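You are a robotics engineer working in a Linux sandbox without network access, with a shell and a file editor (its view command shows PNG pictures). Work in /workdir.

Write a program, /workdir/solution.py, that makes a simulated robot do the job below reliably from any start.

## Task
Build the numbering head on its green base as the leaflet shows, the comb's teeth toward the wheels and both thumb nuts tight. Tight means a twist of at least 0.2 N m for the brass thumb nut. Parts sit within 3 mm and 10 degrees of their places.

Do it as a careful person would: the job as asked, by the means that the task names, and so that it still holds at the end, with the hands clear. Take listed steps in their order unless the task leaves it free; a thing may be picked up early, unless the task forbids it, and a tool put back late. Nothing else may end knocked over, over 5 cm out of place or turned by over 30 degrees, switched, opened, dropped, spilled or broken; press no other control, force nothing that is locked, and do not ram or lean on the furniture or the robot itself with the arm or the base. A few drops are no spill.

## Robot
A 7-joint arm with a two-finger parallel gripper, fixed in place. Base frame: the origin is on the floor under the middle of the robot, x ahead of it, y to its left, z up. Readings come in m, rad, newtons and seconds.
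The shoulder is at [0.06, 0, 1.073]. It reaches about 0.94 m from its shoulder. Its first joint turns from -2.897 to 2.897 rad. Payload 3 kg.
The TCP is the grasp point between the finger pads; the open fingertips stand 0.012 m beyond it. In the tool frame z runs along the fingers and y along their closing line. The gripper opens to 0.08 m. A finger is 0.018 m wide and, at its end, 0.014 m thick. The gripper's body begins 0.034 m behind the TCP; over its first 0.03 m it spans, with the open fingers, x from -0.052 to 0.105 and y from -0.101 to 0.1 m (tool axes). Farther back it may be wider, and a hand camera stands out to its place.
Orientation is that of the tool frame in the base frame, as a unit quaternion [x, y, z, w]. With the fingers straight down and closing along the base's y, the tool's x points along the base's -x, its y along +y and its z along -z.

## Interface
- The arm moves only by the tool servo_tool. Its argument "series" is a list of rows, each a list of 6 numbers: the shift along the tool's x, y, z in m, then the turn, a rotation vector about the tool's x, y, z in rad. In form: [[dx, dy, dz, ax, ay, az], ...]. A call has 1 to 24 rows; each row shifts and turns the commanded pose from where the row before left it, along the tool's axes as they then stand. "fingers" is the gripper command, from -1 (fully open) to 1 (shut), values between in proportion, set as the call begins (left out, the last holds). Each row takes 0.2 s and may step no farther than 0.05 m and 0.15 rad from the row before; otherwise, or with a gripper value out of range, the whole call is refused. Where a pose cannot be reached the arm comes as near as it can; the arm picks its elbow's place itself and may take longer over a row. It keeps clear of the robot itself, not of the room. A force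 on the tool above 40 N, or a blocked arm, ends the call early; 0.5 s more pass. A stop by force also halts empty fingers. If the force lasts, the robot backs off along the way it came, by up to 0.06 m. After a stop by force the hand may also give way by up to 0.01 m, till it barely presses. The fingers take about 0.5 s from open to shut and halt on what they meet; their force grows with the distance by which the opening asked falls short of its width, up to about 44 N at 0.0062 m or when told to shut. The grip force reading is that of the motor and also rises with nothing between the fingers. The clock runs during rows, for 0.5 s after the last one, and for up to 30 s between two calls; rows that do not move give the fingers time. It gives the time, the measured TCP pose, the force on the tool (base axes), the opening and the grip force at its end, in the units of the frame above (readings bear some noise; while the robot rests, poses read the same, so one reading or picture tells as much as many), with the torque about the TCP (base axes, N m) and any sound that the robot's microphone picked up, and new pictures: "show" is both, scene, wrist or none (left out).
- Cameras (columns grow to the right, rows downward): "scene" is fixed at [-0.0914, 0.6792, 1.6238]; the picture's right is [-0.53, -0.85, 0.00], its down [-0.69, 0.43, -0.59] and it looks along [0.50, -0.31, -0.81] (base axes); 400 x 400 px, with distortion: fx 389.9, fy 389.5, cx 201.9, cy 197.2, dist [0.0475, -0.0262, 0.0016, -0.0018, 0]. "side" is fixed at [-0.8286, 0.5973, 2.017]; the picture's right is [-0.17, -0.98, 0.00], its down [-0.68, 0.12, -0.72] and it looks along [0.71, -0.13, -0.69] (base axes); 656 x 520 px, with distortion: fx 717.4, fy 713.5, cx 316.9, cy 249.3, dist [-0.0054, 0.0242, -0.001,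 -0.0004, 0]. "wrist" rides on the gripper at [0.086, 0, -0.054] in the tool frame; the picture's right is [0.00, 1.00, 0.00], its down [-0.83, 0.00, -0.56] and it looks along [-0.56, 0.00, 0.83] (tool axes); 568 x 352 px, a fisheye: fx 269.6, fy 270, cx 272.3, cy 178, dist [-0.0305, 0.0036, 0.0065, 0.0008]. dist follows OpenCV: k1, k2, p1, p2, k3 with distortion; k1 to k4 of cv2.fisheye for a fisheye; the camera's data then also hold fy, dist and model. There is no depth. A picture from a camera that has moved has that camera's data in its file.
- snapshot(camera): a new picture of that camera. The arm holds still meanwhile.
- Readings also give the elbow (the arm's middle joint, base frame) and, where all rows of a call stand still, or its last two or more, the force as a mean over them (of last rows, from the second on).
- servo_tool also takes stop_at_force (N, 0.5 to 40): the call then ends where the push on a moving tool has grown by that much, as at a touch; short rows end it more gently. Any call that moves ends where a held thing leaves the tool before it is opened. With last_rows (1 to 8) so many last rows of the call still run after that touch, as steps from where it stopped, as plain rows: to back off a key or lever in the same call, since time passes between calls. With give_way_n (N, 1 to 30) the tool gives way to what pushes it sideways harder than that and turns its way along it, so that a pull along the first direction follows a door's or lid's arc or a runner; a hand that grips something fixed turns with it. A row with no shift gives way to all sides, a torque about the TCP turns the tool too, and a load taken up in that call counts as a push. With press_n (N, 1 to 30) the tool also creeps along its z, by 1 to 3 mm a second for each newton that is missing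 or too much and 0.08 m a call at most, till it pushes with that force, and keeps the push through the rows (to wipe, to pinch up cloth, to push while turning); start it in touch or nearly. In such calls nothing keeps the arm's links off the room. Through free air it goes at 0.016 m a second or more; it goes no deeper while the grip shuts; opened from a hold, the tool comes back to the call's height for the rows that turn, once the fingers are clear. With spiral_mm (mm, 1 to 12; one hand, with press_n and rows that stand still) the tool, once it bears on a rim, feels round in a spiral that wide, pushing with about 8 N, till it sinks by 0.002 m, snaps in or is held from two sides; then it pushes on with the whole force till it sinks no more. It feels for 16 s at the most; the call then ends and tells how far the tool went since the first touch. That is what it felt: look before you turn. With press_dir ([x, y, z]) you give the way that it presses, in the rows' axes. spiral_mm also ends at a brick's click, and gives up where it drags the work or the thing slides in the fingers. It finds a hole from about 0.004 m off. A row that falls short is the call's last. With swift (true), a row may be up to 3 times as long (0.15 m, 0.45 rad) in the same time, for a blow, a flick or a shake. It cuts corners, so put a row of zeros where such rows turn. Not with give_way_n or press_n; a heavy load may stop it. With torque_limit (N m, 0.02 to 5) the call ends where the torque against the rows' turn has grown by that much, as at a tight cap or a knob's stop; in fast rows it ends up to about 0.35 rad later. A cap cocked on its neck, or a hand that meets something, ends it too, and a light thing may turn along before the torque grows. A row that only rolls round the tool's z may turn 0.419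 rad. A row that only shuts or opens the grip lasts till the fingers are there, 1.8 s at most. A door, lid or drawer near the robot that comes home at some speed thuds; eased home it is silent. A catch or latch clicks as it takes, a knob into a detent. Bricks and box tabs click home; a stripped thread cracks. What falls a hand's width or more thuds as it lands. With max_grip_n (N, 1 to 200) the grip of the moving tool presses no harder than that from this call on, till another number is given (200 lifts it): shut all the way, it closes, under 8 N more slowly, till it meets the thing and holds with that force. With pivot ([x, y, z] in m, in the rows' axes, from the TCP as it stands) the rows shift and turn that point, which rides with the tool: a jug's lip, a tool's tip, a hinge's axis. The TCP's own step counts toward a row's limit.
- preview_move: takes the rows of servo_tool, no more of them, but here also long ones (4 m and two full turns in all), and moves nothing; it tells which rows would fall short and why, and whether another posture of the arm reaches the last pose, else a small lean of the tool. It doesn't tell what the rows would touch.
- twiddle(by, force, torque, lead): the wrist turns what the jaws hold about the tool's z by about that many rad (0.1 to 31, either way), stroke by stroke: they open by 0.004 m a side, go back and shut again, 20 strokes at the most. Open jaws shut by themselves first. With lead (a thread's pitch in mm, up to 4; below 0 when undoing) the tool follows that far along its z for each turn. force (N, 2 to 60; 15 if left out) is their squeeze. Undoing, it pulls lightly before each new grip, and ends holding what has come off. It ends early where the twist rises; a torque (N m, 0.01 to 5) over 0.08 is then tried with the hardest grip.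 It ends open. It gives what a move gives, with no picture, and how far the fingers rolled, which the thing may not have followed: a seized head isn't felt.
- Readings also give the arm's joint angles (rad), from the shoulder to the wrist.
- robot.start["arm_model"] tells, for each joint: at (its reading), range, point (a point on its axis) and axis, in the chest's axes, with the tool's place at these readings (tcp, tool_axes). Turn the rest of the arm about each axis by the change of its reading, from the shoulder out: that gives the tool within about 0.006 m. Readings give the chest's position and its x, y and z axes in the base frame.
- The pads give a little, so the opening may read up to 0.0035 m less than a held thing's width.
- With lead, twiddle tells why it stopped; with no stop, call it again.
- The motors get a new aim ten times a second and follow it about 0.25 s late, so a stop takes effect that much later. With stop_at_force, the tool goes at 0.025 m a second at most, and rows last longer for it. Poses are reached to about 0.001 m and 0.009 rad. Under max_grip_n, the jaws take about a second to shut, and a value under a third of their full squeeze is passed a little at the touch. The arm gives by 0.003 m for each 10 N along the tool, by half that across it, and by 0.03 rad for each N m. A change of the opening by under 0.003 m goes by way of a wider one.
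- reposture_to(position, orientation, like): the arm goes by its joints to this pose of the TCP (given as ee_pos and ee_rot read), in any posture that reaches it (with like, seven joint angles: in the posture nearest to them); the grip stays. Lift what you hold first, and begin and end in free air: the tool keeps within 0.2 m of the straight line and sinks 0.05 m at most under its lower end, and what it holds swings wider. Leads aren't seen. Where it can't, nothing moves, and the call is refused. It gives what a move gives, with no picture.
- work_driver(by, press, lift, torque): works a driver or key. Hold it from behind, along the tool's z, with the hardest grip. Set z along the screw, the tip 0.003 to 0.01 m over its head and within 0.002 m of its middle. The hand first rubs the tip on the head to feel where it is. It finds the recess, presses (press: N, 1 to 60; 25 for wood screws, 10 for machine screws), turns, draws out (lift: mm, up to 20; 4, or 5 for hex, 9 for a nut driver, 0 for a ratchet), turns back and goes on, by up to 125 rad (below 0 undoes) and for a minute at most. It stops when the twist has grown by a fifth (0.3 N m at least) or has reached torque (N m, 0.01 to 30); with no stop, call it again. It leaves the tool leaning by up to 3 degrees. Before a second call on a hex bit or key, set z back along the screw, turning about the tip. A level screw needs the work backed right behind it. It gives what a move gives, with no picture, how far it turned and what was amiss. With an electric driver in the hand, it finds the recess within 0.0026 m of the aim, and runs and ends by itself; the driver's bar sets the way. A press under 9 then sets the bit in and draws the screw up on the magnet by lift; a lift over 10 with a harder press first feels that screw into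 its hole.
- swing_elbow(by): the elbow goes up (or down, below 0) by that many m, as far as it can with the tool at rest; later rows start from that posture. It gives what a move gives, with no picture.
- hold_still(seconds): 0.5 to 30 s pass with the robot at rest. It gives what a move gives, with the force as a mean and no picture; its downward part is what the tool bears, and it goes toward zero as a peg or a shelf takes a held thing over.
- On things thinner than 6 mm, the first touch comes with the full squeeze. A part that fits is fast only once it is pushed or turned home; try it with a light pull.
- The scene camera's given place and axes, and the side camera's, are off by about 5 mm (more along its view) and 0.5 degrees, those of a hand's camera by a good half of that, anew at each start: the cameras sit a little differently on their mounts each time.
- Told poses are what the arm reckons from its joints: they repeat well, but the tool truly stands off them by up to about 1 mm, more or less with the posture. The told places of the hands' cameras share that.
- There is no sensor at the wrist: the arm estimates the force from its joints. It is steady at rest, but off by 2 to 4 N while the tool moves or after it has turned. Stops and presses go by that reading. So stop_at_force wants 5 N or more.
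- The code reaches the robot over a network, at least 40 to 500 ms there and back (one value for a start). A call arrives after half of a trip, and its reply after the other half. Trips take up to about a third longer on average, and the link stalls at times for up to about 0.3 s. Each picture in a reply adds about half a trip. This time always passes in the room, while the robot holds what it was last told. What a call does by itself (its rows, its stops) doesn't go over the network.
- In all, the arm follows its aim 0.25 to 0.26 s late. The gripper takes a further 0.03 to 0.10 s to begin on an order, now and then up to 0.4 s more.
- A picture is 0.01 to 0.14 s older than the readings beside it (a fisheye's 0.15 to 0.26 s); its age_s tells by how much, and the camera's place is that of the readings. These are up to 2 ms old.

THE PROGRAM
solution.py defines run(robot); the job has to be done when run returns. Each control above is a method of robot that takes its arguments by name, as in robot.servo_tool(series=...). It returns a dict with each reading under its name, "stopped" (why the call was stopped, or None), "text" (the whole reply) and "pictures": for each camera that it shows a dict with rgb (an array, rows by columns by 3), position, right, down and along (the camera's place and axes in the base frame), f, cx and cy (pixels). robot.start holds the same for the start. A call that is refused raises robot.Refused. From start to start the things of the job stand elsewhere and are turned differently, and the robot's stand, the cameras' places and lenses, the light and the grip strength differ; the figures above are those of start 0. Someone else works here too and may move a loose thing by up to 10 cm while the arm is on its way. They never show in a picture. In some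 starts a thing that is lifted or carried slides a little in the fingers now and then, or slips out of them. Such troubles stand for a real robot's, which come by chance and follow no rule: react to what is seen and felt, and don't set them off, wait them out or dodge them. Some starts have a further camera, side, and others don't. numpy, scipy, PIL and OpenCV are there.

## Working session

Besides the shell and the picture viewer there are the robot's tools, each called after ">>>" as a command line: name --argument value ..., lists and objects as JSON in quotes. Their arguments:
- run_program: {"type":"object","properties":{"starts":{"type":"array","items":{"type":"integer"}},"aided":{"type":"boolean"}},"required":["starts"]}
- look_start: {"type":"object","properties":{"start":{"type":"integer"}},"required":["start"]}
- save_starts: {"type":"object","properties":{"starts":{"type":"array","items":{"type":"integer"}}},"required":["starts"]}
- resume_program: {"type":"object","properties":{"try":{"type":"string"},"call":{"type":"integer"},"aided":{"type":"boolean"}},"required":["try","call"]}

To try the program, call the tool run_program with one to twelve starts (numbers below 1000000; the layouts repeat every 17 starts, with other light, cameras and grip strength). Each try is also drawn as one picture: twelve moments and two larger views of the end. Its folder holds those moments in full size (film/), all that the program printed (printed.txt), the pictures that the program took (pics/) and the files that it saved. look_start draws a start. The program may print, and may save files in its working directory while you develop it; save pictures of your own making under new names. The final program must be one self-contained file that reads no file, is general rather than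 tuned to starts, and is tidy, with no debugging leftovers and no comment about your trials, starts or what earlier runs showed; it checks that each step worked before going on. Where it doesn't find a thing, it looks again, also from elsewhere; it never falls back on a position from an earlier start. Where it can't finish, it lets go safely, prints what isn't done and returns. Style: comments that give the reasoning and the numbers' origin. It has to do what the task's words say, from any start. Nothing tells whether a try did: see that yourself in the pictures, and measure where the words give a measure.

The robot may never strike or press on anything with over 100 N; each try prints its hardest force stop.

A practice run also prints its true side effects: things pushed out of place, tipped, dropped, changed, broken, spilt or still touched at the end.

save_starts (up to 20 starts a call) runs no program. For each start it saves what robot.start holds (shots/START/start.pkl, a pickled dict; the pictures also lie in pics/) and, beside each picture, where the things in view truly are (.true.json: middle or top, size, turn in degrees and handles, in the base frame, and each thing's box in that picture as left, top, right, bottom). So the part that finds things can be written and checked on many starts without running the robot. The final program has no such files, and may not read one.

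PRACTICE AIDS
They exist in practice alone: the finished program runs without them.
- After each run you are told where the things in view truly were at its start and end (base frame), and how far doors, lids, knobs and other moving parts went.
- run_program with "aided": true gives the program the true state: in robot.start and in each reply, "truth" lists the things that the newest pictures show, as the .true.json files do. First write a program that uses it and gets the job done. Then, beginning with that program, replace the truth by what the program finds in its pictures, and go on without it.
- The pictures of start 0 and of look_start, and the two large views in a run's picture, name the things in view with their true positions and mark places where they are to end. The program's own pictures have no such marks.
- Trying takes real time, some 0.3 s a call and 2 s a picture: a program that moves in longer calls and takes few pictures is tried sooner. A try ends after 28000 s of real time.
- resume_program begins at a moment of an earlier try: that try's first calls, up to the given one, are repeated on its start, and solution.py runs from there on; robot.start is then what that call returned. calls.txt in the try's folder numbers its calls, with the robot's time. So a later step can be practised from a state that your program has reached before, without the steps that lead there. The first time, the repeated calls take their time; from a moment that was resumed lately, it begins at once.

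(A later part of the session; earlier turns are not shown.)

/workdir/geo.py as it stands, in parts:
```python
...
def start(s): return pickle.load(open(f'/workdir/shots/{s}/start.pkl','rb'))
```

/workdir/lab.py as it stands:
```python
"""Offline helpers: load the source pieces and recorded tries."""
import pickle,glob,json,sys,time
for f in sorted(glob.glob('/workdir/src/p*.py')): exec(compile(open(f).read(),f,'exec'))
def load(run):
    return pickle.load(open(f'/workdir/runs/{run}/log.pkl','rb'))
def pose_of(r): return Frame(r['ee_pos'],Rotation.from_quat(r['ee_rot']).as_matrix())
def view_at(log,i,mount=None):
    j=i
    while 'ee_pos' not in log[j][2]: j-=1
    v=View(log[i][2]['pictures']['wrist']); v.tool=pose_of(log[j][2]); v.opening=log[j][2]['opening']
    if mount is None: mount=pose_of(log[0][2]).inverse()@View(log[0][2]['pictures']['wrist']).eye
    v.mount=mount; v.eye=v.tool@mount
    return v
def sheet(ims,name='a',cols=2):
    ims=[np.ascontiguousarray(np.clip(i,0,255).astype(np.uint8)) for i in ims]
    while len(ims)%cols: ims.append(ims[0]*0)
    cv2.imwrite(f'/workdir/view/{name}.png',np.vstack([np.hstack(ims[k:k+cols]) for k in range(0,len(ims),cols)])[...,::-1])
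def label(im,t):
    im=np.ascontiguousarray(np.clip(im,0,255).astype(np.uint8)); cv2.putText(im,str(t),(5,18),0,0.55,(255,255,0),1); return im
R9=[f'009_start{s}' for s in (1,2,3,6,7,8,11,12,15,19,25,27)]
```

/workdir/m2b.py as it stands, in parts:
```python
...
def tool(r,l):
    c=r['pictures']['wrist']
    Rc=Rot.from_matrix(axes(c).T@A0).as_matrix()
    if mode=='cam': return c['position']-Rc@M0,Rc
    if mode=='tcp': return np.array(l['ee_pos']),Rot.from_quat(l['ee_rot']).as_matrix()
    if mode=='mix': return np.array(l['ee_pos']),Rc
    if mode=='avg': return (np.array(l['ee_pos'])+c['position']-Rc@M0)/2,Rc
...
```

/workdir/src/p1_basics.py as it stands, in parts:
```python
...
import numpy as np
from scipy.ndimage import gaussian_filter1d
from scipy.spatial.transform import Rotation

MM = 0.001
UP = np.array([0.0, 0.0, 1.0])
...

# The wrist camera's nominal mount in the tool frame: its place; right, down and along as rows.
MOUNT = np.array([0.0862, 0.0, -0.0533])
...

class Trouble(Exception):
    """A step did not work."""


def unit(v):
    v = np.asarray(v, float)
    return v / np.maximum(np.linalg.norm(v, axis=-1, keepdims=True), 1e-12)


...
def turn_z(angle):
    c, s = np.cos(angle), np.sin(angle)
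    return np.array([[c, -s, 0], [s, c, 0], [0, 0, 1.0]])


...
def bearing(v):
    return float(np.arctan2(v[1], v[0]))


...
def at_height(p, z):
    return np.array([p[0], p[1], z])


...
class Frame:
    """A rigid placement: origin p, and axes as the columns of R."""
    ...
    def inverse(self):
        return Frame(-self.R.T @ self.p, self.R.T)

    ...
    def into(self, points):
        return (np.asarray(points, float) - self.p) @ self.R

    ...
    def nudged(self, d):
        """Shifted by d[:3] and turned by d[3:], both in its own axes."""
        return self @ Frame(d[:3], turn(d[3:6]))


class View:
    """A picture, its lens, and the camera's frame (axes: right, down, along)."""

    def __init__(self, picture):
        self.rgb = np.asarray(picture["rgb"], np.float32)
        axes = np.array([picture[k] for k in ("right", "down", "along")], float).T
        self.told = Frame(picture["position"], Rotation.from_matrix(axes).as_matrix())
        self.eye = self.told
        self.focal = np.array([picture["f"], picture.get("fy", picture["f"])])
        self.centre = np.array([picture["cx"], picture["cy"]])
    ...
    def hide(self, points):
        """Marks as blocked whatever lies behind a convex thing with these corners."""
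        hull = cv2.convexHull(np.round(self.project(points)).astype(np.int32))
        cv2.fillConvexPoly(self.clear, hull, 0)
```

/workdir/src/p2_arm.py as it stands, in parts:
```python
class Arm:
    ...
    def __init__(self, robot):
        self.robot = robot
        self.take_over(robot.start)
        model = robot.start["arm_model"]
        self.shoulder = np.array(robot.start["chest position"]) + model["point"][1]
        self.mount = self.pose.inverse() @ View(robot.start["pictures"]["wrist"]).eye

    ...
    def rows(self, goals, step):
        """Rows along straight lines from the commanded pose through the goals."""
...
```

View /workdir/view/a.png

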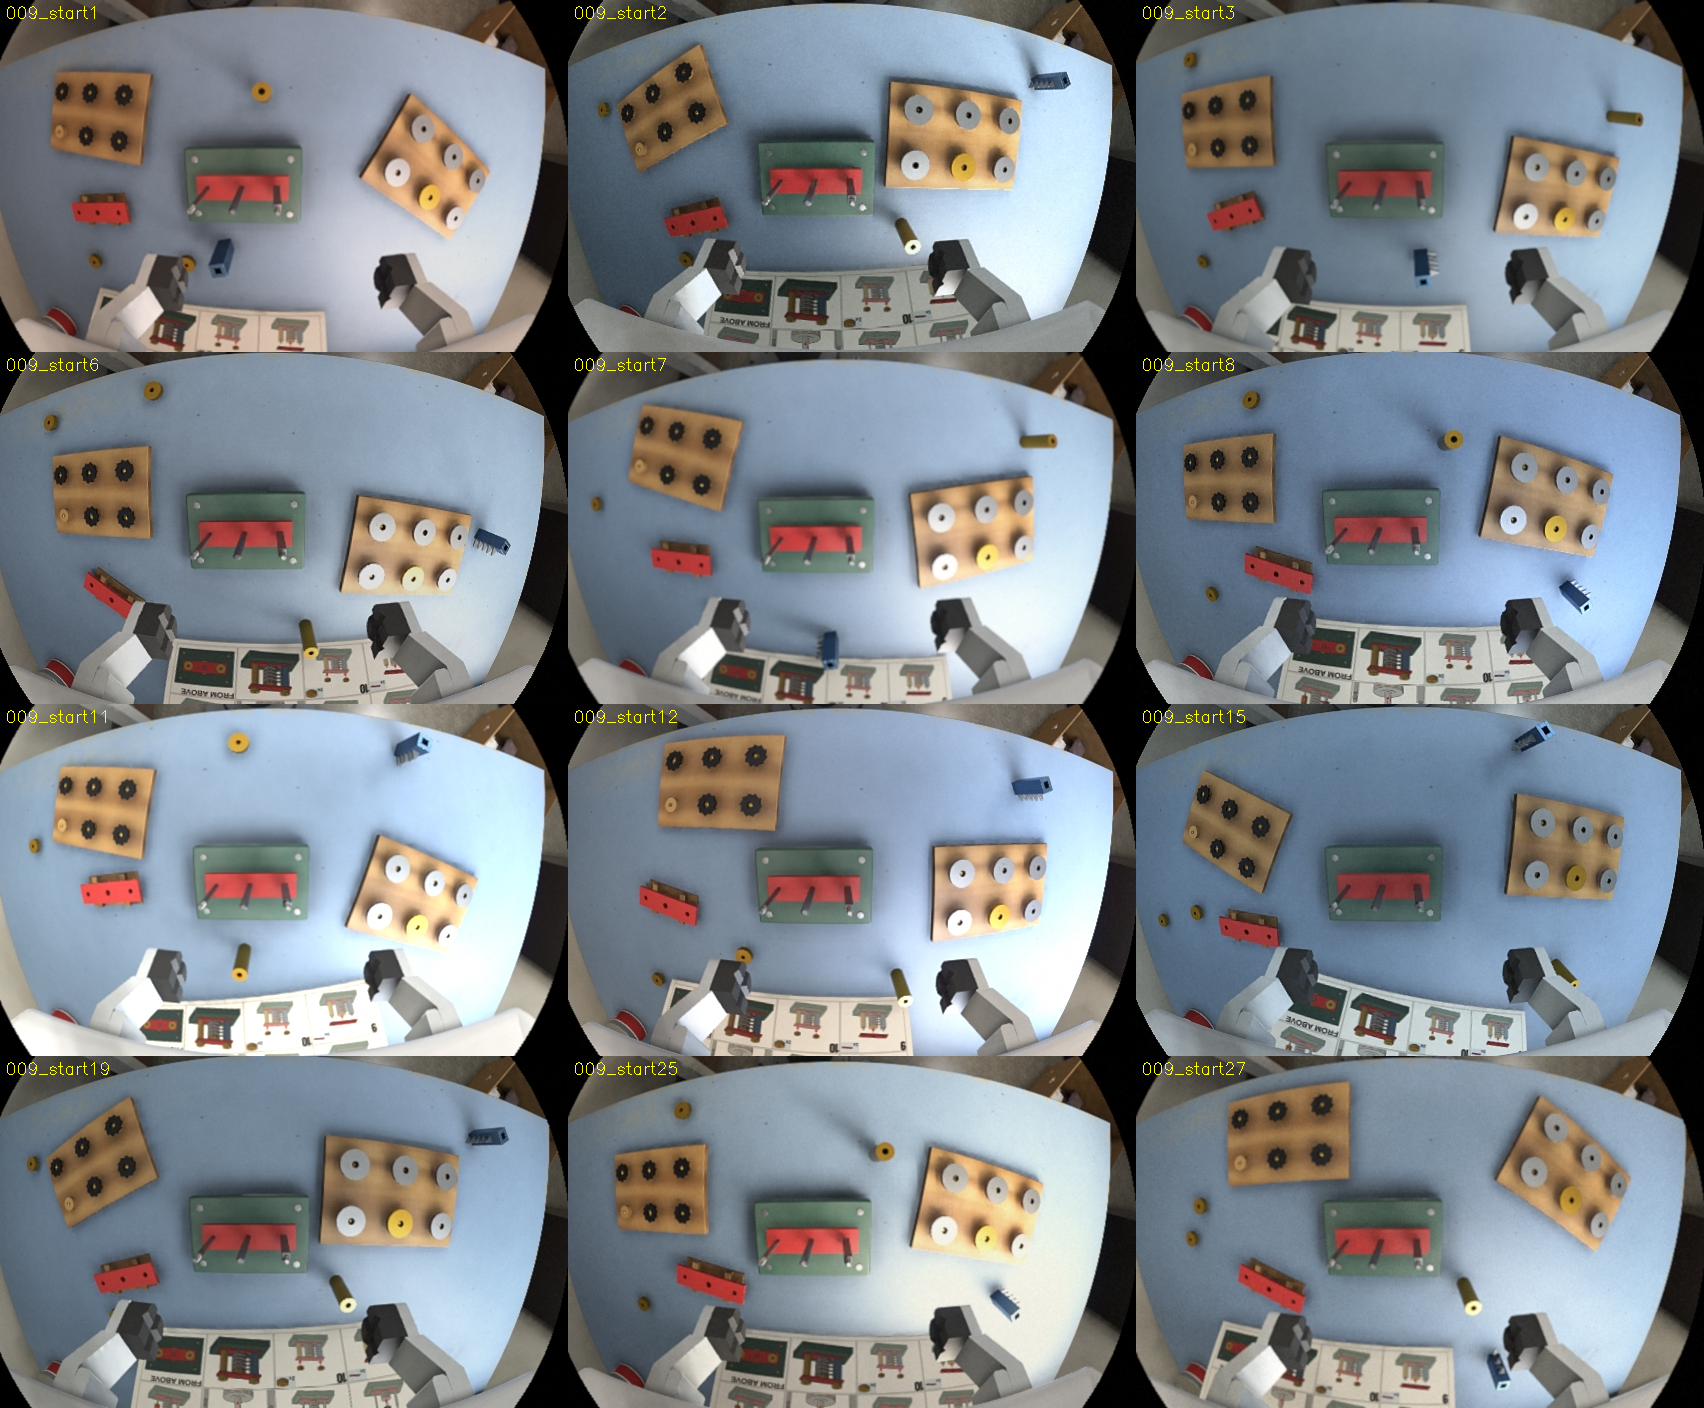

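View /workdir/view/b.png

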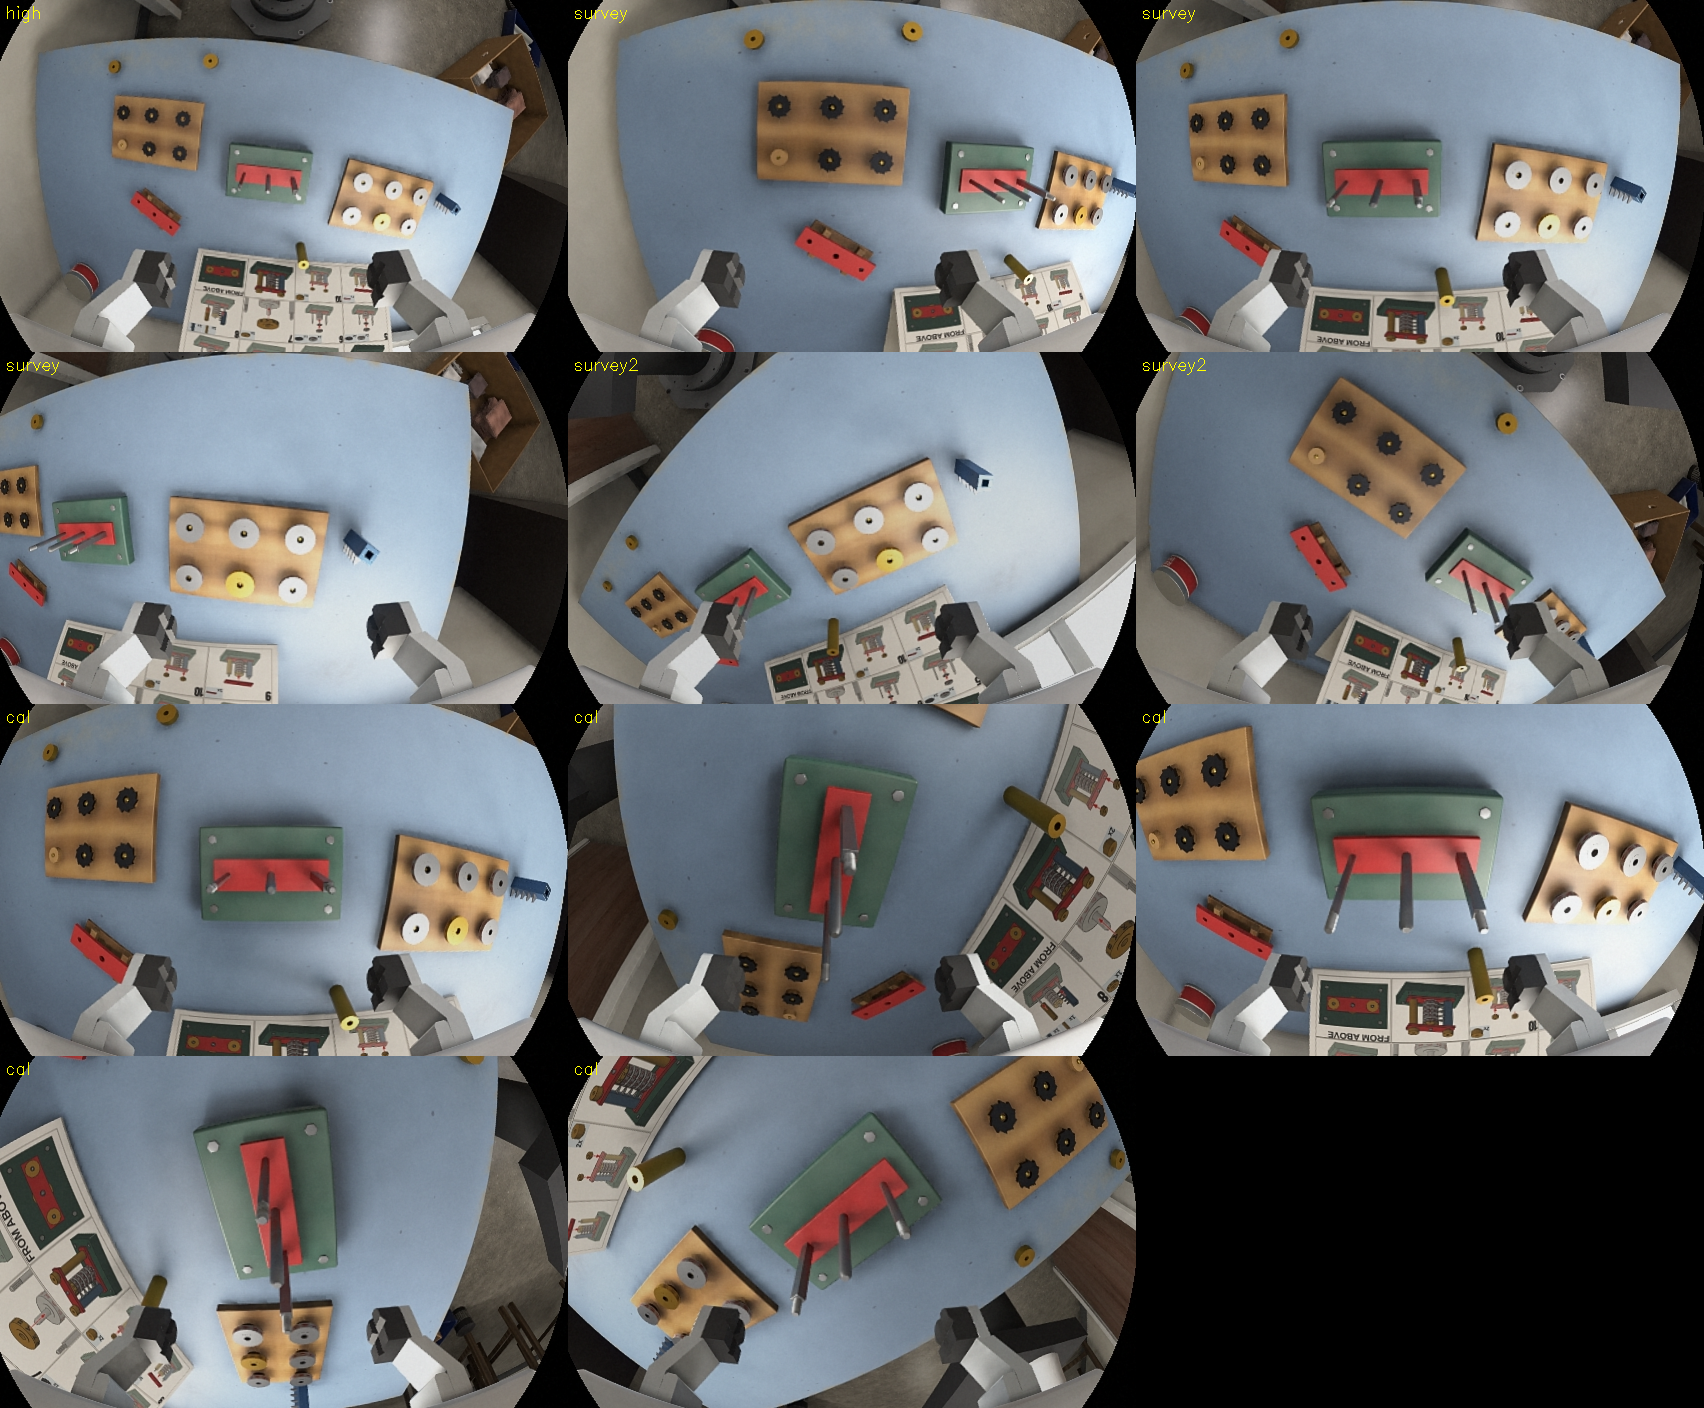

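```bash
cd /workdir; rm src/p2_arm.py.bak 2>/dev/null; python3 - <<'E'
s=open('src/p1_basics.py').read()
s=s[:s.index('class View:')].rstrip()+'\n'
a=s.index("# The wrist camera's nominal"); b=s.index('class Trouble')
s=s[:a].rstrip()+'\n\n\n'+s[b:]
s=s.replace('from scipy.ndimage import gaussian_filter1d\n','')
open('src/p1_basics.py','w').write(s)
E
git init -q . 2>/dev/null; mv src/p2_arm.py src/p4_arm.py
cat > src/p2_view.py <<'E'


def hand_boxes(opening):
    """The hand as boxes (low corner, high corner) in the tool frame: fingers, body, camera."""
    h = opening / 2 / MM
    fingers = [[(-9.5, h, -6), (9.5, h + 14, 12)], [(-11, h + 2, -34), (11, h + 26, -5)]]
    fingers += [[(lo[0], -hi[1], lo[2]), (hi[0], -lo[1], hi[2])] for lo, hi in fingers]
    return MM * np.array(fingers + [[(-52, -101, -200), (30, 101, -34)], [(30, -35, -200), (105, 35, -34)]])


class View:
    """A picture, its lens, and the camera's frame (axes: right, down, along)."""

    def __init__(self, picture):
        self.rgb = np.asarray(picture["rgb"], np.float32)
        axes = np.array([picture[k] for k in ("right", "down", "along")], float).T
        self.eye = Frame(picture["position"], Rotation.from_matrix(axes).as_matrix())
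        self.focal = np.array([picture["f"], picture.get("fy", picture["f"])])
        self.centre = np.array([picture["cx"], picture["cy"]])
        self.dist = np.r_[picture.get("dist", []), np.zeros(5)][:5]
        self.fisheye = picture.get("model") == "fisheye"
        # How far each pixel sees before something known is in the way.
        self.depth = np.zeros(self.rgb.shape[:2], np.float32)
        self.depth[2:-2, 2:-2] = 10
        # Blur mixes light, not pixel values, so edges are placed truly only with gamma undone.
        light = cv2.GaussianBlur((self.rgb / 255) ** 2.2, (0, 0), 0.6)
        self.slopes = [cv2.Scharr(light, -1, dx, 1 - dx) / 32 for dx in (1, 0)]
        self.faint = FAINT * 2.2 / 255 * (cv2.GaussianBlur(light.mean(2), (0, 0), 1.5) + 0.003) ** (1.2 / 2.2)

    def project(self, q):
        """The pixels of points given in the camera's frame."""
        k = self.dist
        if self.fisheye:
            r = np.maximum(np.hypot(q[..., 0], q[..., 1]), 1e-9)
            a = np.minimum(np.arctan2(r, q[..., 2]), 1.5)
            bent = a * np.polyval([k[3], k[2], k[1], k[0], 1], a * a)
            return q[..., :2] * (bent / r)[..., None] * self.focal + self.centre
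        x, y = (np.clip(q[..., i] / np.maximum(q[..., 2], 1e-6), -1.2, 1.2) for i in (0, 1))
        r2 = x * x + y * y
        s = np.polyval([k[4], k[1], k[0], 1], r2)
        xy = np.stack([x * s + 2 * k[2] * x * y + k[3] * (r2 + 2 * x * x),
                       y * s + 2 * k[3] * x * y + k[2] * (r2 + 2 * y * y)], -1)
        return xy * self.focal + self.centre

    def rays(self, pixels):
        """The directions, in its own frame, in which the fisheye sees these pixels."""
        xy = (np.asarray(pixels, float) - self.centre) / self.focal
        k, bent = self.dist, np.linalg.norm(xy, axis=-1, keepdims=True)
        a = bent
        for _ in range(6):
            a = bent / np.polyval([k[3], k[2], k[1], k[0], 1], a * a)
        return np.concatenate([unit(xy) * np.sin(a), np.cos(a)], -1)

    def ride(self, tool, mount, opening):
        """Puts the camera on the hand, and notes what the hand and the lens's dark rim hide."""
        self.tool, self.eye = tool, tool @ mount
        height, width = self.depth.shape
        rays = self.rays(np.dstack(np.meshgrid(np.arange(0.5, width, 2), np.arange(0.5, height, 2))))
        depth = np.where(rays[..., 2] > 0.49, 10.0, 0.0)
        for box in hand_boxes(opening)[:-1]:
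            planes = (box + [[-MM], [MM]] - mount.p)[:, None, None] / (rays @ mount.R.T + 1e-9)
            near, far = planes.min(0).max(-1), planes.max(0).min(-1)
            depth = np.where(near < far, np.minimum(depth, near), depth)
        depth = cv2.resize(depth.astype(np.float32), (width, height), interpolation=cv2.INTER_NEAREST)
        self.depth = np.minimum(self.depth, cv2.erode(depth, np.ones((3, 3))))
        return self

    @staticmethod
    def read(image, pixels, how=cv2.INTER_LINEAR):
        uv = np.asarray(pixels, np.float32)
        flat = np.resize(uv.reshape(-1, 2), (uv.size // 2048 + 1, 1024, 2))
        values = cv2.remap(image, flat, None, how).reshape(-1, *image.shape[2:])
        return values[:uv.size // 2].reshape(uv.shape[:-1] + image.shape[2:])

    def locate(self, q):
        """The pixels of points in the camera's frame, and whether the camera can see them."""
        pixels = self.project(q)
        return pixels, np.linalg.norm(q, axis=-1) < self.read(self.depth, pixels, cv2.INTER_NEAREST)

    def colours(self, points):
        pixels, seen = self.locate(self.eye.into(points))
        return self.read(self.rgb, pixels), seen

    def edge(self, pixels, normals, how=cv2.INTER_LINEAR):
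        """The slope across these normals, and how clearly (-1 to 1) an edge runs that way."""
        gx, gy = (self.read(s, pixels, how) for s in self.slopes)
        across = ((gx * normals[..., :1] + gy * normals[..., 1:]) ** 2).sum(-1)
        whole = (gx * gx + gy * gy).sum(-1)
        return np.sqrt(across), (2 * across - whole) / (whole + self.read(self.faint, pixels) ** 2 + 1e-12)
E
cat > src/p3_shape.py <<'E'


def polygon(radius, sides=32, x=0.0, y=0.0, start=0.0):
    angles = start + np.arange(sides) * 2 * np.pi / sides
    return np.c_[x + radius * np.cos(angles), y + radius * np.sin(angles)]


def rectangle(half_x, half_y, x=0.0):
    return np.array([(1, 1), (-1, 1), (-1, -1), (1, -1)]) * (half_x, half_y) + (x, 0)


class Shape:
    """Points along a thing's edges, each with its direction and the two faces that meet there.

    Measures are given in mm, from the middle of the top face."""

    def __init__(self):
        self.rows = np.zeros((0, 13))

    def line(self, a, b, face, other, smooth=False):
        n = max(1, round(np.linalg.norm(b - a) / 2.5))
        points = a + np.outer((np.arange(n) + 0.5) / n, b - a)
        rest = np.tile(np.r_[unit(b - a), face, other, smooth], (n, 1))
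        self.rows = np.r_[self.rows, np.c_[points * MM, rest]]

    def rim(self, corners, z=0.0):
        for a, b in zip(corners, np.roll(corners, -1, 0)):
            self.line(at_height(a, z), at_height(b, z), UP, UP)
        return self

    def prism(self, corners, top, bottom, ends=True):
        """Sides with many corners count as round: only their outline shows."""
        corners = np.c_[corners, np.zeros(len(corners))]
        for before, a, b in zip(np.roll(corners, 1, 0), corners, np.roll(corners, -1, 0)):
            side = np.cross(unit(b - a), UP)
            self.line(a + UP * top, a + UP * bottom, np.cross(unit(a - before), UP), side, len(corners) > 4)
            if ends:
                self.line(a + UP * top, b + UP * top, UP, side)
                self.line(a + UP * bottom, b + UP * bottom, -UP, side)
        return self

    def facing(self, eye):
        """The points and directions of the edges that are turned toward an eye at this place."""
        points, tangents, face, other = (self.rows[:, i:i + 3] for i in (0, 3, 6, 9))
        a, b = (((eye - points) * normal).sum(1) > 0 for normal in (face, other))
        shown = np.where(self.rows[:, 12] > 0, a ^ b, a | b)
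        return points[shown], tangents[shown]


def draw(shape, view, frame):
    """For a shape placed in the camera's frame: its visible points, their pixels and normals."""
    points, tangents = shape.facing(frame.inverse().p)
    pixels, seen = view.locate(frame.out(points))
    way = unit(view.project(frame.out(points + 1e-4 * tangents)) - pixels)
    return points[seen], pixels[seen], way[seen, ::-1] * (1, -1)


def match(view, pixels, normals, reach):
    """How far along its normal each pixel is from the likeliest edge, and how clear that edge is."""
    steps = np.arange(-reach - 0.5, reach + 0.6, 0.5)
    slope, clear = view.edge(pixels[:, None] + normals[:, None] * steps[:, None], normals[:, None], cv2.INTER_CUBIC)
    before, middle, after = slope[:, :-2], slope[:, 1:-1], slope[:, 2:]
    clear = np.where((middle >= before) & (middle > after), clear[:, 1:-1], 0)
    best = np.arange(len(pixels)), np.argmax(clear * np.exp(-0.5 * (steps[1:-1] / reach) ** 2), 1)
    bend = np.minimum(before - 2 * middle + after, -1e-9)[best]
    return steps[1:-1][best[1]] + np.clip(0.25 * (before - after)[best] / bend, -0.5, 0.5), np.maximum(clear[best], 0)


def solve(shape, views, seen_as, sigma, reaches):
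    """Fits the numbers x, of spread sigma, so that seen_as(x, i) lays the shape on the edges of view i."""
    sigma = np.asarray(sigma, float)
    x, free = np.zeros(len(sigma)), np.flatnonzero(sigma)
    for reach in reaches:
        slopes, misses, weights = [], [], []
        for i, view in enumerate(views):
            points, pixels, normals = draw(shape, view, seen_as(x, i))
            miss, weight = match(view, pixels, normals, reach)
            moved = [view.project(seen_as(x + 0.01 * d, i).out(points)) for d in np.diag(sigma)[free]]
            slopes.append(((np.array(moved) - pixels) * normals).sum(2).T / 0.01)
            misses.append(miss)
            weights.append(weight ** 2)
        J, miss, weight = map(np.concatenate, (slopes, misses, weights))
        step = np.zeros(len(free))
        for scale in np.geomspace(reach, 0.25 * reach, 8):
            # Neighbouring points err alike, so each counts as good to 1 pixel only.
            w = weight / (1 + ((miss - J @ step) / scale) ** 2)
            step = np.linalg.solve(J.T @ (J * w[:, None]) + np.eye(len(free)), J.T @ (w * miss) - x[free] / sigma[free])
        x[free] += step * sigma[free]
    return x


def support(shape, views, frame):
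    """The share of a placed shape's visible edges that the pictures bear out."""
    found = []
    for view in views:
        miss, clear = match(view, *draw(shape, view, view.eye.inverse() @ frame)[1:], 1.5)
        found.append(clear * np.exp(-0.5 * (miss / 0.7) ** 2))
    found = np.concatenate(found)
    return float(found.sum() / max(len(found), 30))


def fit(shape, views, frame, sigma, reaches=(4, 3, 2, 1.5, 1.5)):
    x = solve(shape, views, lambda x, i: views[i].eye.inverse() @ frame.nudged(x), sigma, reaches)
    return frame.nudged(x)
E
sed -i 's/^STILL = .*/&\nFAINT = 4.0  # grey levels per pixel: a slope of this size counts as half an edge/' src/p1_basics.py
python3 - <<'E'
s=open('/workdir/lab.py').read()
s=s.replace("v=View(log[i][2]['pictures']['wrist']); v.tool=pose_of(log[j][2]); v.opening=log[j][2]['opening']","v=View(log[i][2]['pictures']['wrist'])")
s=s.replace("v.mount=mount; v.eye=v.tool@mount","v.mount=mount; v.opening=log[j][2]['opening']; v.ride(pose_of(log[j][2]),mount,v.opening)")
s+='''
def overlay(view,shape,frame,zoom=4,half=None,text=''):
    pts,px,n=draw(shape,view,view.eye.inverse()@frame)
    c=px.mean(0) if len(px) else view.centre
    half=half or 50
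    M=np.float32([[zoom,0,(half-c[0])*zoom],[0,zoom,(half-c[1])*zoom]])
    im=cv2.warpAffine(view.rgb,M,(int(2*half*zoom),)*2,flags=cv2.INTER_CUBIC)
    im=label(255*(np.clip(im,0,255)/255)**0.75,text)
    for p in px: cv2.circle(im,tuple(np.round((p*zoom+M[:,2])*8).astype(int).tolist()),8,(0,255,0),-1,cv2.LINE_AA,3)
    return im
np.set_printoptions(linewidth=200,suppress=True,precision=2)
'''
open('/workdir/lab.py','w').write(s)
E
cat > c1.py <<'E'
exec(open('/workdir/lab.py').read())
BS=Shape().rim(rectangle(57.7,15.8))
for x in (-60,60):
    for y in (-36,36): BS.rim(polygon(4.0,12,x,y),-3.9)
BS.prism(polygon(4,32),76,8,ends=False)
def calibrate(views,base,mount,shape=BS):
    n=len(views)
    def seen_as(x,i): return (views[i].tool.moved(x[12+3*i:15+3*i])@mount.nudged(x[6:12])).inverse()@base.nudged(x)
    x=solve(shape,views,seen_as,[.01,.01,.005,0,0,.05]+[.003]*3+[.006]*3+[.0003]*(3*n),(6,4,3,2,1.5,1.5,1.5))
    return base.nudged(x),mount.nudged(x[6:12]),x
if __name__=='__main__':
  out={}; ims=[]
  for r in R9:
    log,notes=load(r); views=[view_at(log,n[0]) for n in notes]
    t=time.time()
    b=Frame(notes[-1][2],turn_z(notes[-1][3]))
    b=fit(BS,views[:4],b,[.01,.01,.005,0,0,.1],(6,4,3,2,1.5))
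    s0=support(BS,views[:4],b)
    B,M,x=calibrate(views[6:],b,views[0].mount)
    for v in views: v.eye=v.tool@M
    print(r,'%.1fs'%(time.time()-t),B.p*1e3,'%.2f'%np.degrees(bearing(B.R[:,0])),M.p*1e3,x[9:12]*1e3,'E %.2f'%(x[12:].std()*1e3),'sup %.2f'%s0,np.array([support(BS,[v],B) for v in views]))
    B2,M2,x=calibrate(views[6:10],b,views[0].mount)
    print('      4 views',(B2.p-B.p)*1e3,(M2.p-M.p)*1e3)
    out[r]=(B.p,B.R,M.p,M.R); ims.append(overlay(views[8],BS,B,2,110,r))
  pickle.dump(out,open('cal9.pkl','wb')); sheet(ims,cols=4)
E
python3 c1.py
```

```text
009_start1 0.1s [325.92 577.   769.76] 134.90 [ 87.43  -3.06 -53.43] [ 2.47 -1.25 -3.62] E 0.10 sup 0.37 [0.33 0.3  0.45 0.24 0.4  0.3  0.5  0.37 0.47 0.41 0.36]
      4 views [ 0.13  0.14 -0.19] [-0.09 -0.07 -0.21]
009_start2 0.1s [508.24 464.81 768.76] 134.90 [ 86.8    1.61 -57.8 ] [-5.46 -2.89 -0.4 ] E 0.10 sup 0.63 [0.65 0.57 0.64 0.52 0.52 0.27 0.74 0.61 0.71 0.18 0.23]
      4 views [-0.19 -5.52 -1.22] [ 3.35 -3.45  1.25]
009_start3 0.1s [437.17 536.11 769.23] 134.84 [ 84.48  -0.88 -53.33] [-1.87 -1.5   0.08] E 0.09 sup 0.66 [0.71 0.61 0.7  0.64 0.51 0.72 0.81 0.73 0.74 0.75 0.75]
      4 views [-0.31 -0.15 -0.42] [0.19 0.41 0.53]
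009_start6 0.1s [437.27 465.77 770.15] 134.69 [ 83.9    0.09 -53.15] [-0.12  3.24  2.29] E 0.05 sup 0.69 [0.71 0.54 0.7  0.3  0.24 0.7  0.82 0.71 0.73 0.82 0.74]
      4 views [-0.03  0.01 -0.14] [0.25 0.34 0.44]
009_start7 0.1s [538.37 120.17 768.85] 89.87 [ 87.79   0.62 -57.16] [-0.98 -2.04  1.29] E 0.12 sup 0.68 [0.75 0.73 0.54 0.47 0.48 0.69 0.77 0.66 0.71 0.73 0.72]
      4 views [-0.09  0.1  -0.26] [0.34 0.43 0.54]
009_start8 0.1s [331.18 429.76 769.06] 134.86 [ 85.66   0.15 -56.02] [-0.83  2.94  0.54] E 0.14 sup 0.71 [0.66 0.71 0.67 0.66 0.58 0.69 0.73 0.73 0.75 0.8  0.76]
      4 views [ 0.   -0.04 -0.12] [0.19 0.22 0.33]
009_start11 0.1s [401.77 430.13 768.94] 134.59 [ 89.6   -1.21 -59.13] [1.32 2.9  1.42] E 0.11 sup 0.59 [0.71 0.29 0.65 0.34 0.58 0.2  0.81 0.76 0.75 0.83 0.75]
      4 views [-0.02  0.12  0.01] [0.06 0.24 0.09]
009_start12 0.1s [401.59 429.89 769.71] 134.91 [ 88.22  -1.49 -53.89] [-0.62  1.15  1.01] E 0.18 sup 0.75 [0.75 0.77 0.72 0.7  0.53 0.73 0.77 0.69 0.76 0.74 0.73]
      4 views [-0.18  0.15 -0.08] [0.15 0.35 0.2 ]
009_start15 0.1s [436.71 535.92 768.35] 135.06 [ 85.39  -0.36 -55.67] [-1.79 -1.96  0.07] E 0.07 sup 0.70 [0.64 0.78 0.7  0.7  0.73 0.73 0.83 0.76 0.77 0.81 0.78]
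      4 views [-0.12  0.05 -0.06] [0.12 0.2  0.17]
009_start19 0.1s [507.63 458.86 768.01] 134.86 [ 83.46   0.42 -49.11] [ 0.31 -1.09 -0.56] E 0.13 sup 0.62 [0.67 0.48 0.72 0.56 0.19 0.22 0.81 0.4  0.66 0.24 0.04]
      4 views [ 0.    0.14 -0.06] [-0.11 -0.02  0.04]
009_start25 0.1s [331.53 429.7  769.27] 134.89 [ 87.15   1.17 -55.86] [2.6  6.5  3.73] E 0.15 sup 0.57 [0.75 0.64 0.63 0.57 0.42 0.61 0.73 0.61 0.71 0.7  0.62]
      4 views [-0.15 -0.01 -0.23] [0.37 0.42 0.49]
009_start27 0.1s [365.85 393.14 769.18] 134.51 [ 84.99   1.93 -50.79] [ 4.51 -8.44  3.  ] E 0.18 sup 0.51 [0.16 0.41 0.51 0.39 0.11 0.52 0.64 0.68 0.62 0.79 0.71]
      4 views [-0.13  0.09 -0.22] [0.35 0.39 0.44]
```

View /workdir/view/a.png

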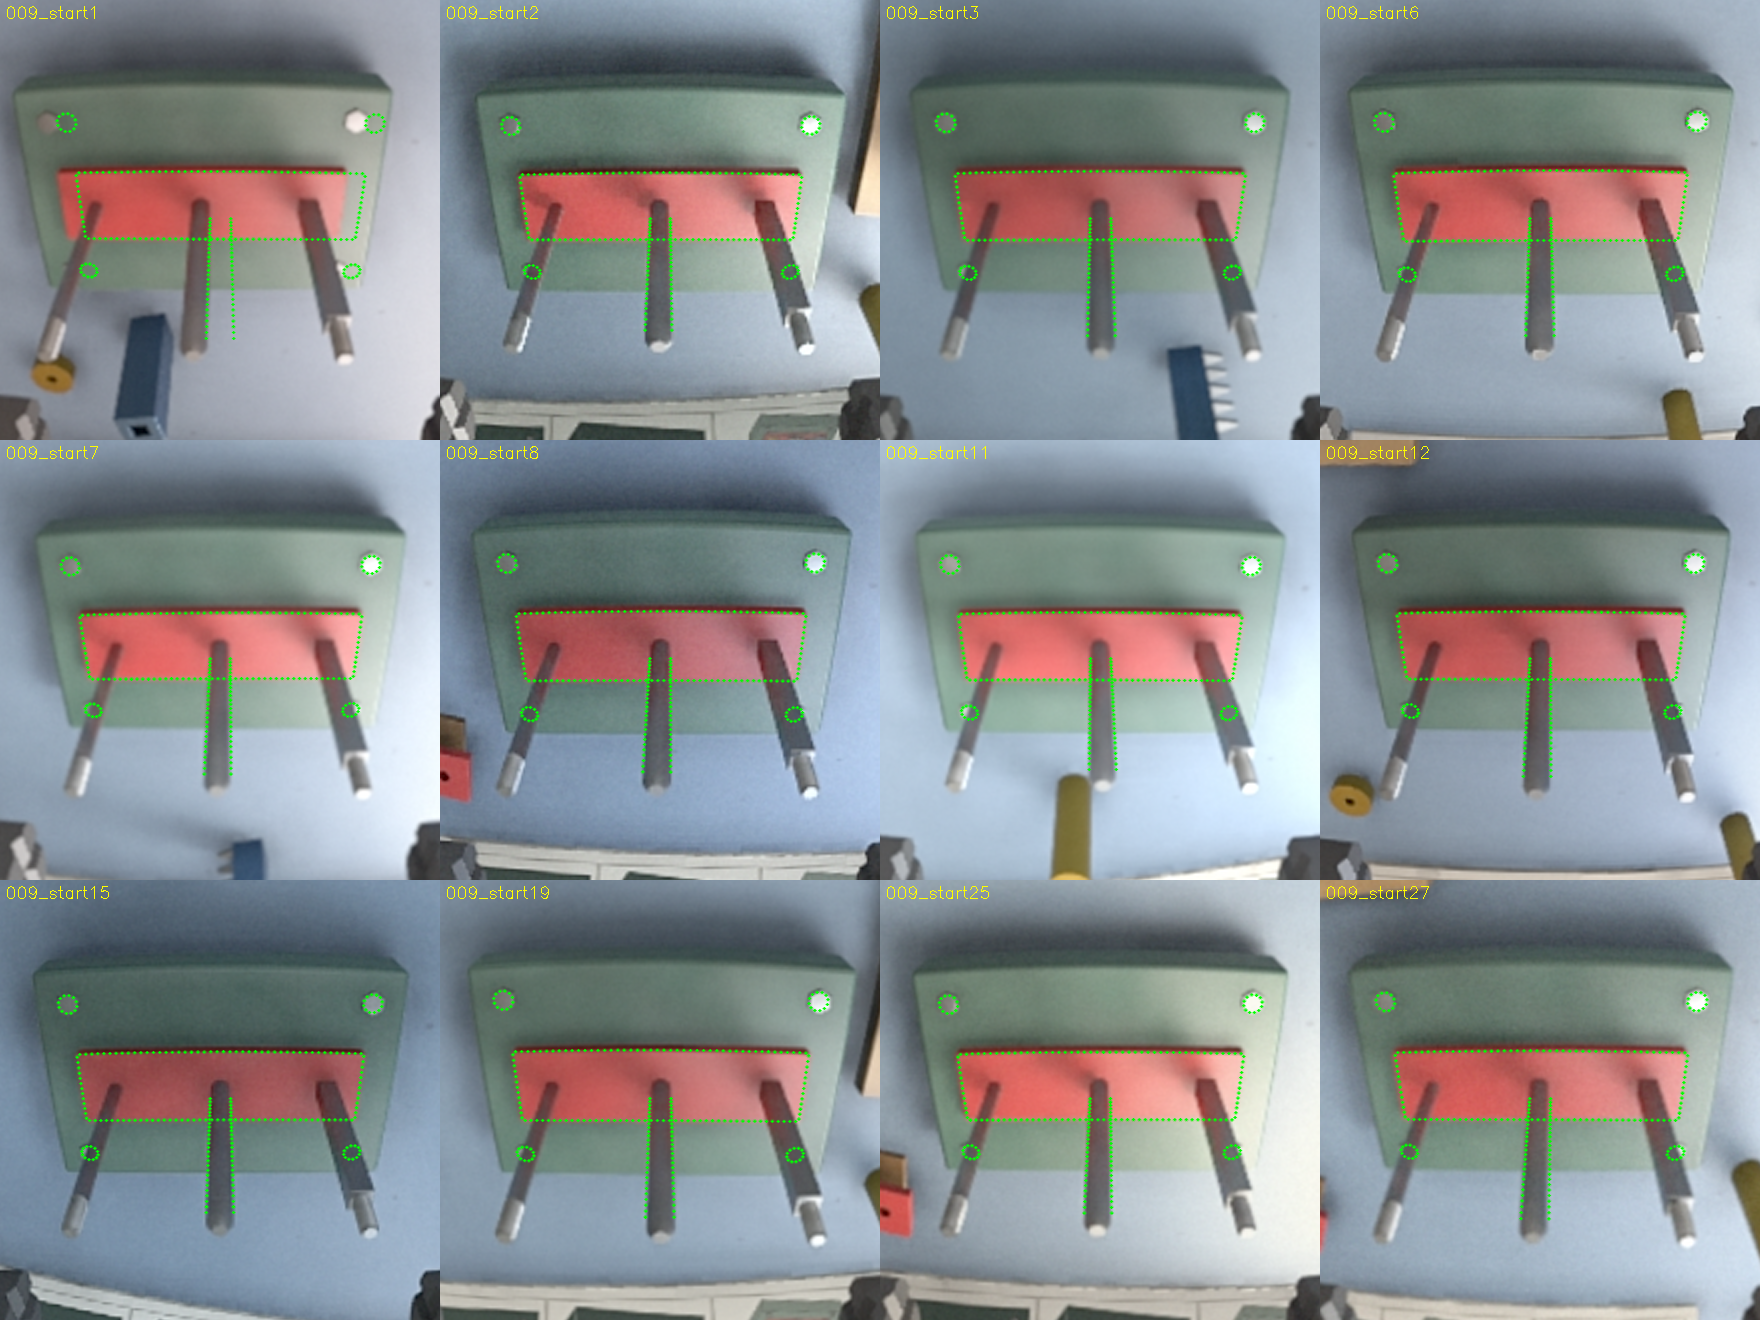

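```bash
cd /workdir; python3 - <<'E'
s=open('src/p3_shape.py').read()
s=s.replace('''def solve(shape''','''def slide(view, pixels, normals, reach):
    """The shift, within reach, that lays a whole outline best on the picture's edges."""
    steps = np.arange(-reach, reach + 1)
    shifts = np.dstack(np.meshgrid(steps, steps)).reshape(-1, 2)
    clear = view.edge(pixels + shifts[:, None], normals)[1].sum(1)
    return shifts[np.argmax(clear * (1 - 0.1 * (shifts ** 2).sum(1) / reach ** 2))]


def solve(shape''')
s=s.replace('''            miss, weight = match(view, pixels, normals, reach)
''','''            shift = slide(view, pixels, normals, reach) if reach > 3 else np.zeros(2)
            miss, weight = match(view, pixels + shift, normals, min(reach, 3))
''')
s=s.replace("misses.append(miss)","misses.append(miss + normals @ shift)")
s=s.replace("np.geomspace(reach, 0.25 * reach, 8)","np.geomspace(reach, 0.25 * min(reach, 4), 8)")
open('src/p3_shape.py','w').write(s)
s=open('c1.py').read()
s=s.replace("(6,4,3,2,1.5,1.5,1.5)","(18,10,5,3,2,1.5,1.5)").replace("(6,4,3,2,1.5))","(12,8,4,3,2))")
s=s.replace("""    B2,M2,x=calibrate(views[6:10],b,views[0].mount)
""","""    B2,M2,x=calibrate(views[1:4]+views[7:10],b,views[0].mount)
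""")
open('c1.py','w').write(s)
E
python3 c1.py
```

```text
009_start1 0.3s [331.19 571.41 769.42] 134.74 [ 87.35  -3.39 -53.15] [3.3  0.43 0.49] E 0.12 sup 0.70 [0.61 0.52 0.7  0.66 0.6  0.72 0.77 0.65 0.76 0.77 0.73]
      4 views [ 0.01  0.14 -0.29] [-0.33 -0.23  0.08]
009_start2 0.3s [508.12 466.19 769.37] 134.80 [ 85.66   1.86 -58.04] [-4.8   0.52  2.05] E 0.12 sup 0.63 [0.69 0.49 0.66 0.36 0.49 0.33 0.71 0.61 0.68 0.69 0.63]
      4 views [-0.16  0.16  0.9 ] [-0.79  0.81 -1.1 ]
009_start3 0.3s [437.17 536.11 769.23] 134.84 [ 84.48  -0.88 -53.33] [-1.89 -1.5   0.08] E 0.09 sup 0.66 [0.71 0.61 0.7  0.64 0.51 0.72 0.81 0.73 0.74 0.75 0.75]
      4 views [-0.04 -0.03  0.52] [-0.32 -0.02 -0.54]
009_start6 0.3s [437.27 465.77 770.15] 134.69 [ 83.9    0.09 -53.15] [-0.12  3.24  2.26] E 0.05 sup 0.69 [0.71 0.55 0.7  0.3  0.24 0.71 0.82 0.71 0.73 0.82 0.74]
      4 views [-0.04 -0.    0.37] [-0.12  0.12 -0.59]
009_start7 0.3s [538.38 120.16 768.84] 89.87 [ 87.79   0.63 -57.16] [-0.98 -2.06  1.31] E 0.12 sup 0.68 [0.75 0.73 0.54 0.47 0.48 0.69 0.77 0.66 0.71 0.73 0.72]
      4 views [-0.12  0.08  1.29] [ 0.14  0.06 -1.01]
009_start8 0.3s [331.18 429.76 769.06] 134.86 [ 85.66   0.15 -56.01] [-0.83  2.93  0.55] E 0.14 sup 0.71 [0.66 0.71 0.67 0.66 0.58 0.69 0.73 0.73 0.75 0.8  0.76]
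      4 views [-0.08  0.04  0.63] [ 0.05  0.15 -0.26]
009_start11 0.3s [401.77 430.13 768.94] 134.59 [ 89.6   -1.21 -59.12] [1.31 2.91 1.43] E 0.11 sup 0.59 [0.71 0.29 0.65 0.34 0.58 0.2  0.81 0.76 0.75 0.83 0.75]
      4 views [-0.    0.11 -0.18] [-0.54  0.06  0.16]
009_start12 0.3s [401.59 429.89 769.71] 134.91 [ 88.22  -1.49 -53.89] [-0.63  1.15  1.  ] E 0.18 sup 0.75 [0.75 0.77 0.72 0.7  0.53 0.73 0.77 0.69 0.76 0.74 0.73]
      4 views [-0.21  0.18  0.67] [-0.22  0.15 -0.69]
009_start15 0.3s [436.71 535.92 768.35] 135.06 [ 85.39  -0.36 -55.67] [-1.78 -1.96  0.07] E 0.07 sup 0.70 [0.64 0.78 0.7  0.7  0.73 0.73 0.83 0.76 0.77 0.81 0.78]
      4 views [-0.12  0.04  0.69] [-0.    0.12 -0.54]
009_start19 0.3s [507.68 465.65 769.37] 134.85 [ 79.55   4.34 -50.26] [-3.35  1.82 -1.22] E 0.09 sup 0.62 [0.76 0.53 0.74 0.62 0.61 0.64 0.79 0.73 0.74 0.77 0.73]
      4 views [-0.1   0.04  0.97] [-0.68  0.52 -1.06]
009_start25 0.3s [331.53 429.7  769.27] 134.89 [ 87.16   1.18 -55.85] [2.56 6.5  3.75] E 0.15 sup 0.57 [0.75 0.64 0.63 0.57 0.42 0.61 0.73 0.6  0.71 0.7  0.62]
      4 views [-0.17 -0.    0.93] [-0.46  0.39 -0.62]
009_start27 0.3s [365.85 393.14 769.18] 134.51 [ 84.99   1.93 -50.79] [ 4.51 -8.43  3.02] E 0.18 sup 0.51 [0.16 0.41 0.51 0.39 0.11 0.52 0.64 0.68 0.62 0.79 0.71]
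      4 views [-0.19  0.16  1.9 ] [-0.28  0.94 -1.09]
```

```bash
cd /workdir; cat > c2.py <<'E'
exec(open('/workdir/c1.py').read().split("if __name__")[0])
st=pickle.load(open('shots/0/start.pkl','rb'))
M0=pose_of(st).inverse()@View(st['pictures']['wrist']).eye
def old(run,M):
    return {t:View(r['pictures']['wrist']).ride(pose_of(l),M,l['opening']) for t,r,l in pickle.load(open(f'runs/{run}/shots.pkl','rb'))}
V=old('006_start0',M0)
B0,M,x=calibrate([v for t,v in V.items() if t[0]=='c'],Frame((0.4376,0.394,0.77),turn_z(2.3535)),M0)
def top(v,c,half,n=500):
    g=np.linspace(-half,half,n); X,Y=np.meshgrid(g,-g)
    im,seen=v.colours(np.dstack([X,Y,0*X])+c); im=255*(im/255)**0.6*(0.6+0.4*seen[...,None])
    im=label(im,'%g mm'%(half*2e3))
    for k in range(-4,5):
        p=int(n/2+k*0.005/half*n/2); cv2.line(im,(p,n//2-4),(p,n//2+4),(0,255,0)); cv2.line(im,(n//2-4,p),(n//2+4,p),(0,255,0))
    return im
if __name__=='__main__':
    print(B0.p*1e3,M.p*1e3)
    V3=old('003_start0',M); V7=old('007_start0',M); V8=old('008_start0',M)
    ims=[top(V3['ratchet'],(0.4695,0.184,0.765),0.022),top(V7['hover0'],(0.4695,0.184,0.765),0.022),top(V7['hover1'],(0.1155,0.501,0.769),0.022),
     top(V8['hovernut0'],(0.4785,0.072,0.754),0.022),top(V8['hoversleeve'],(0.3615,0.338,0.81),0.022),top(V8['hoverplate'],(0.6195,0.317,0.762),0.066)]
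    cal=pickle.load(open('cal9.pkl','rb'))
    for r,k in (('009_start3',8),('009_start6',3),('009_start7',7)):
        log,notes=load(r); v=view_at(log,notes[k][0],Frame(*cal[r][2:]))
        t=[t for t in log[0][2]['truth'] if 'comb' in t['name']][0]
        c=v.locate(v.eye.into(t['centre']))[0].astype(int)
        ims.append(label(cv2.warpAffine(v.rgb,np.float32([[5,0,250-5*c[0]],[0,5,250-5*c[1]]]),(500,500),flags=cv2.INTER_CUBIC),r))
    sheet(ims,cols=3)
E
python3 c2.py
```

```text
[437.64 394.18 769.86] [ 87.37  -1.38 -52.77]
```

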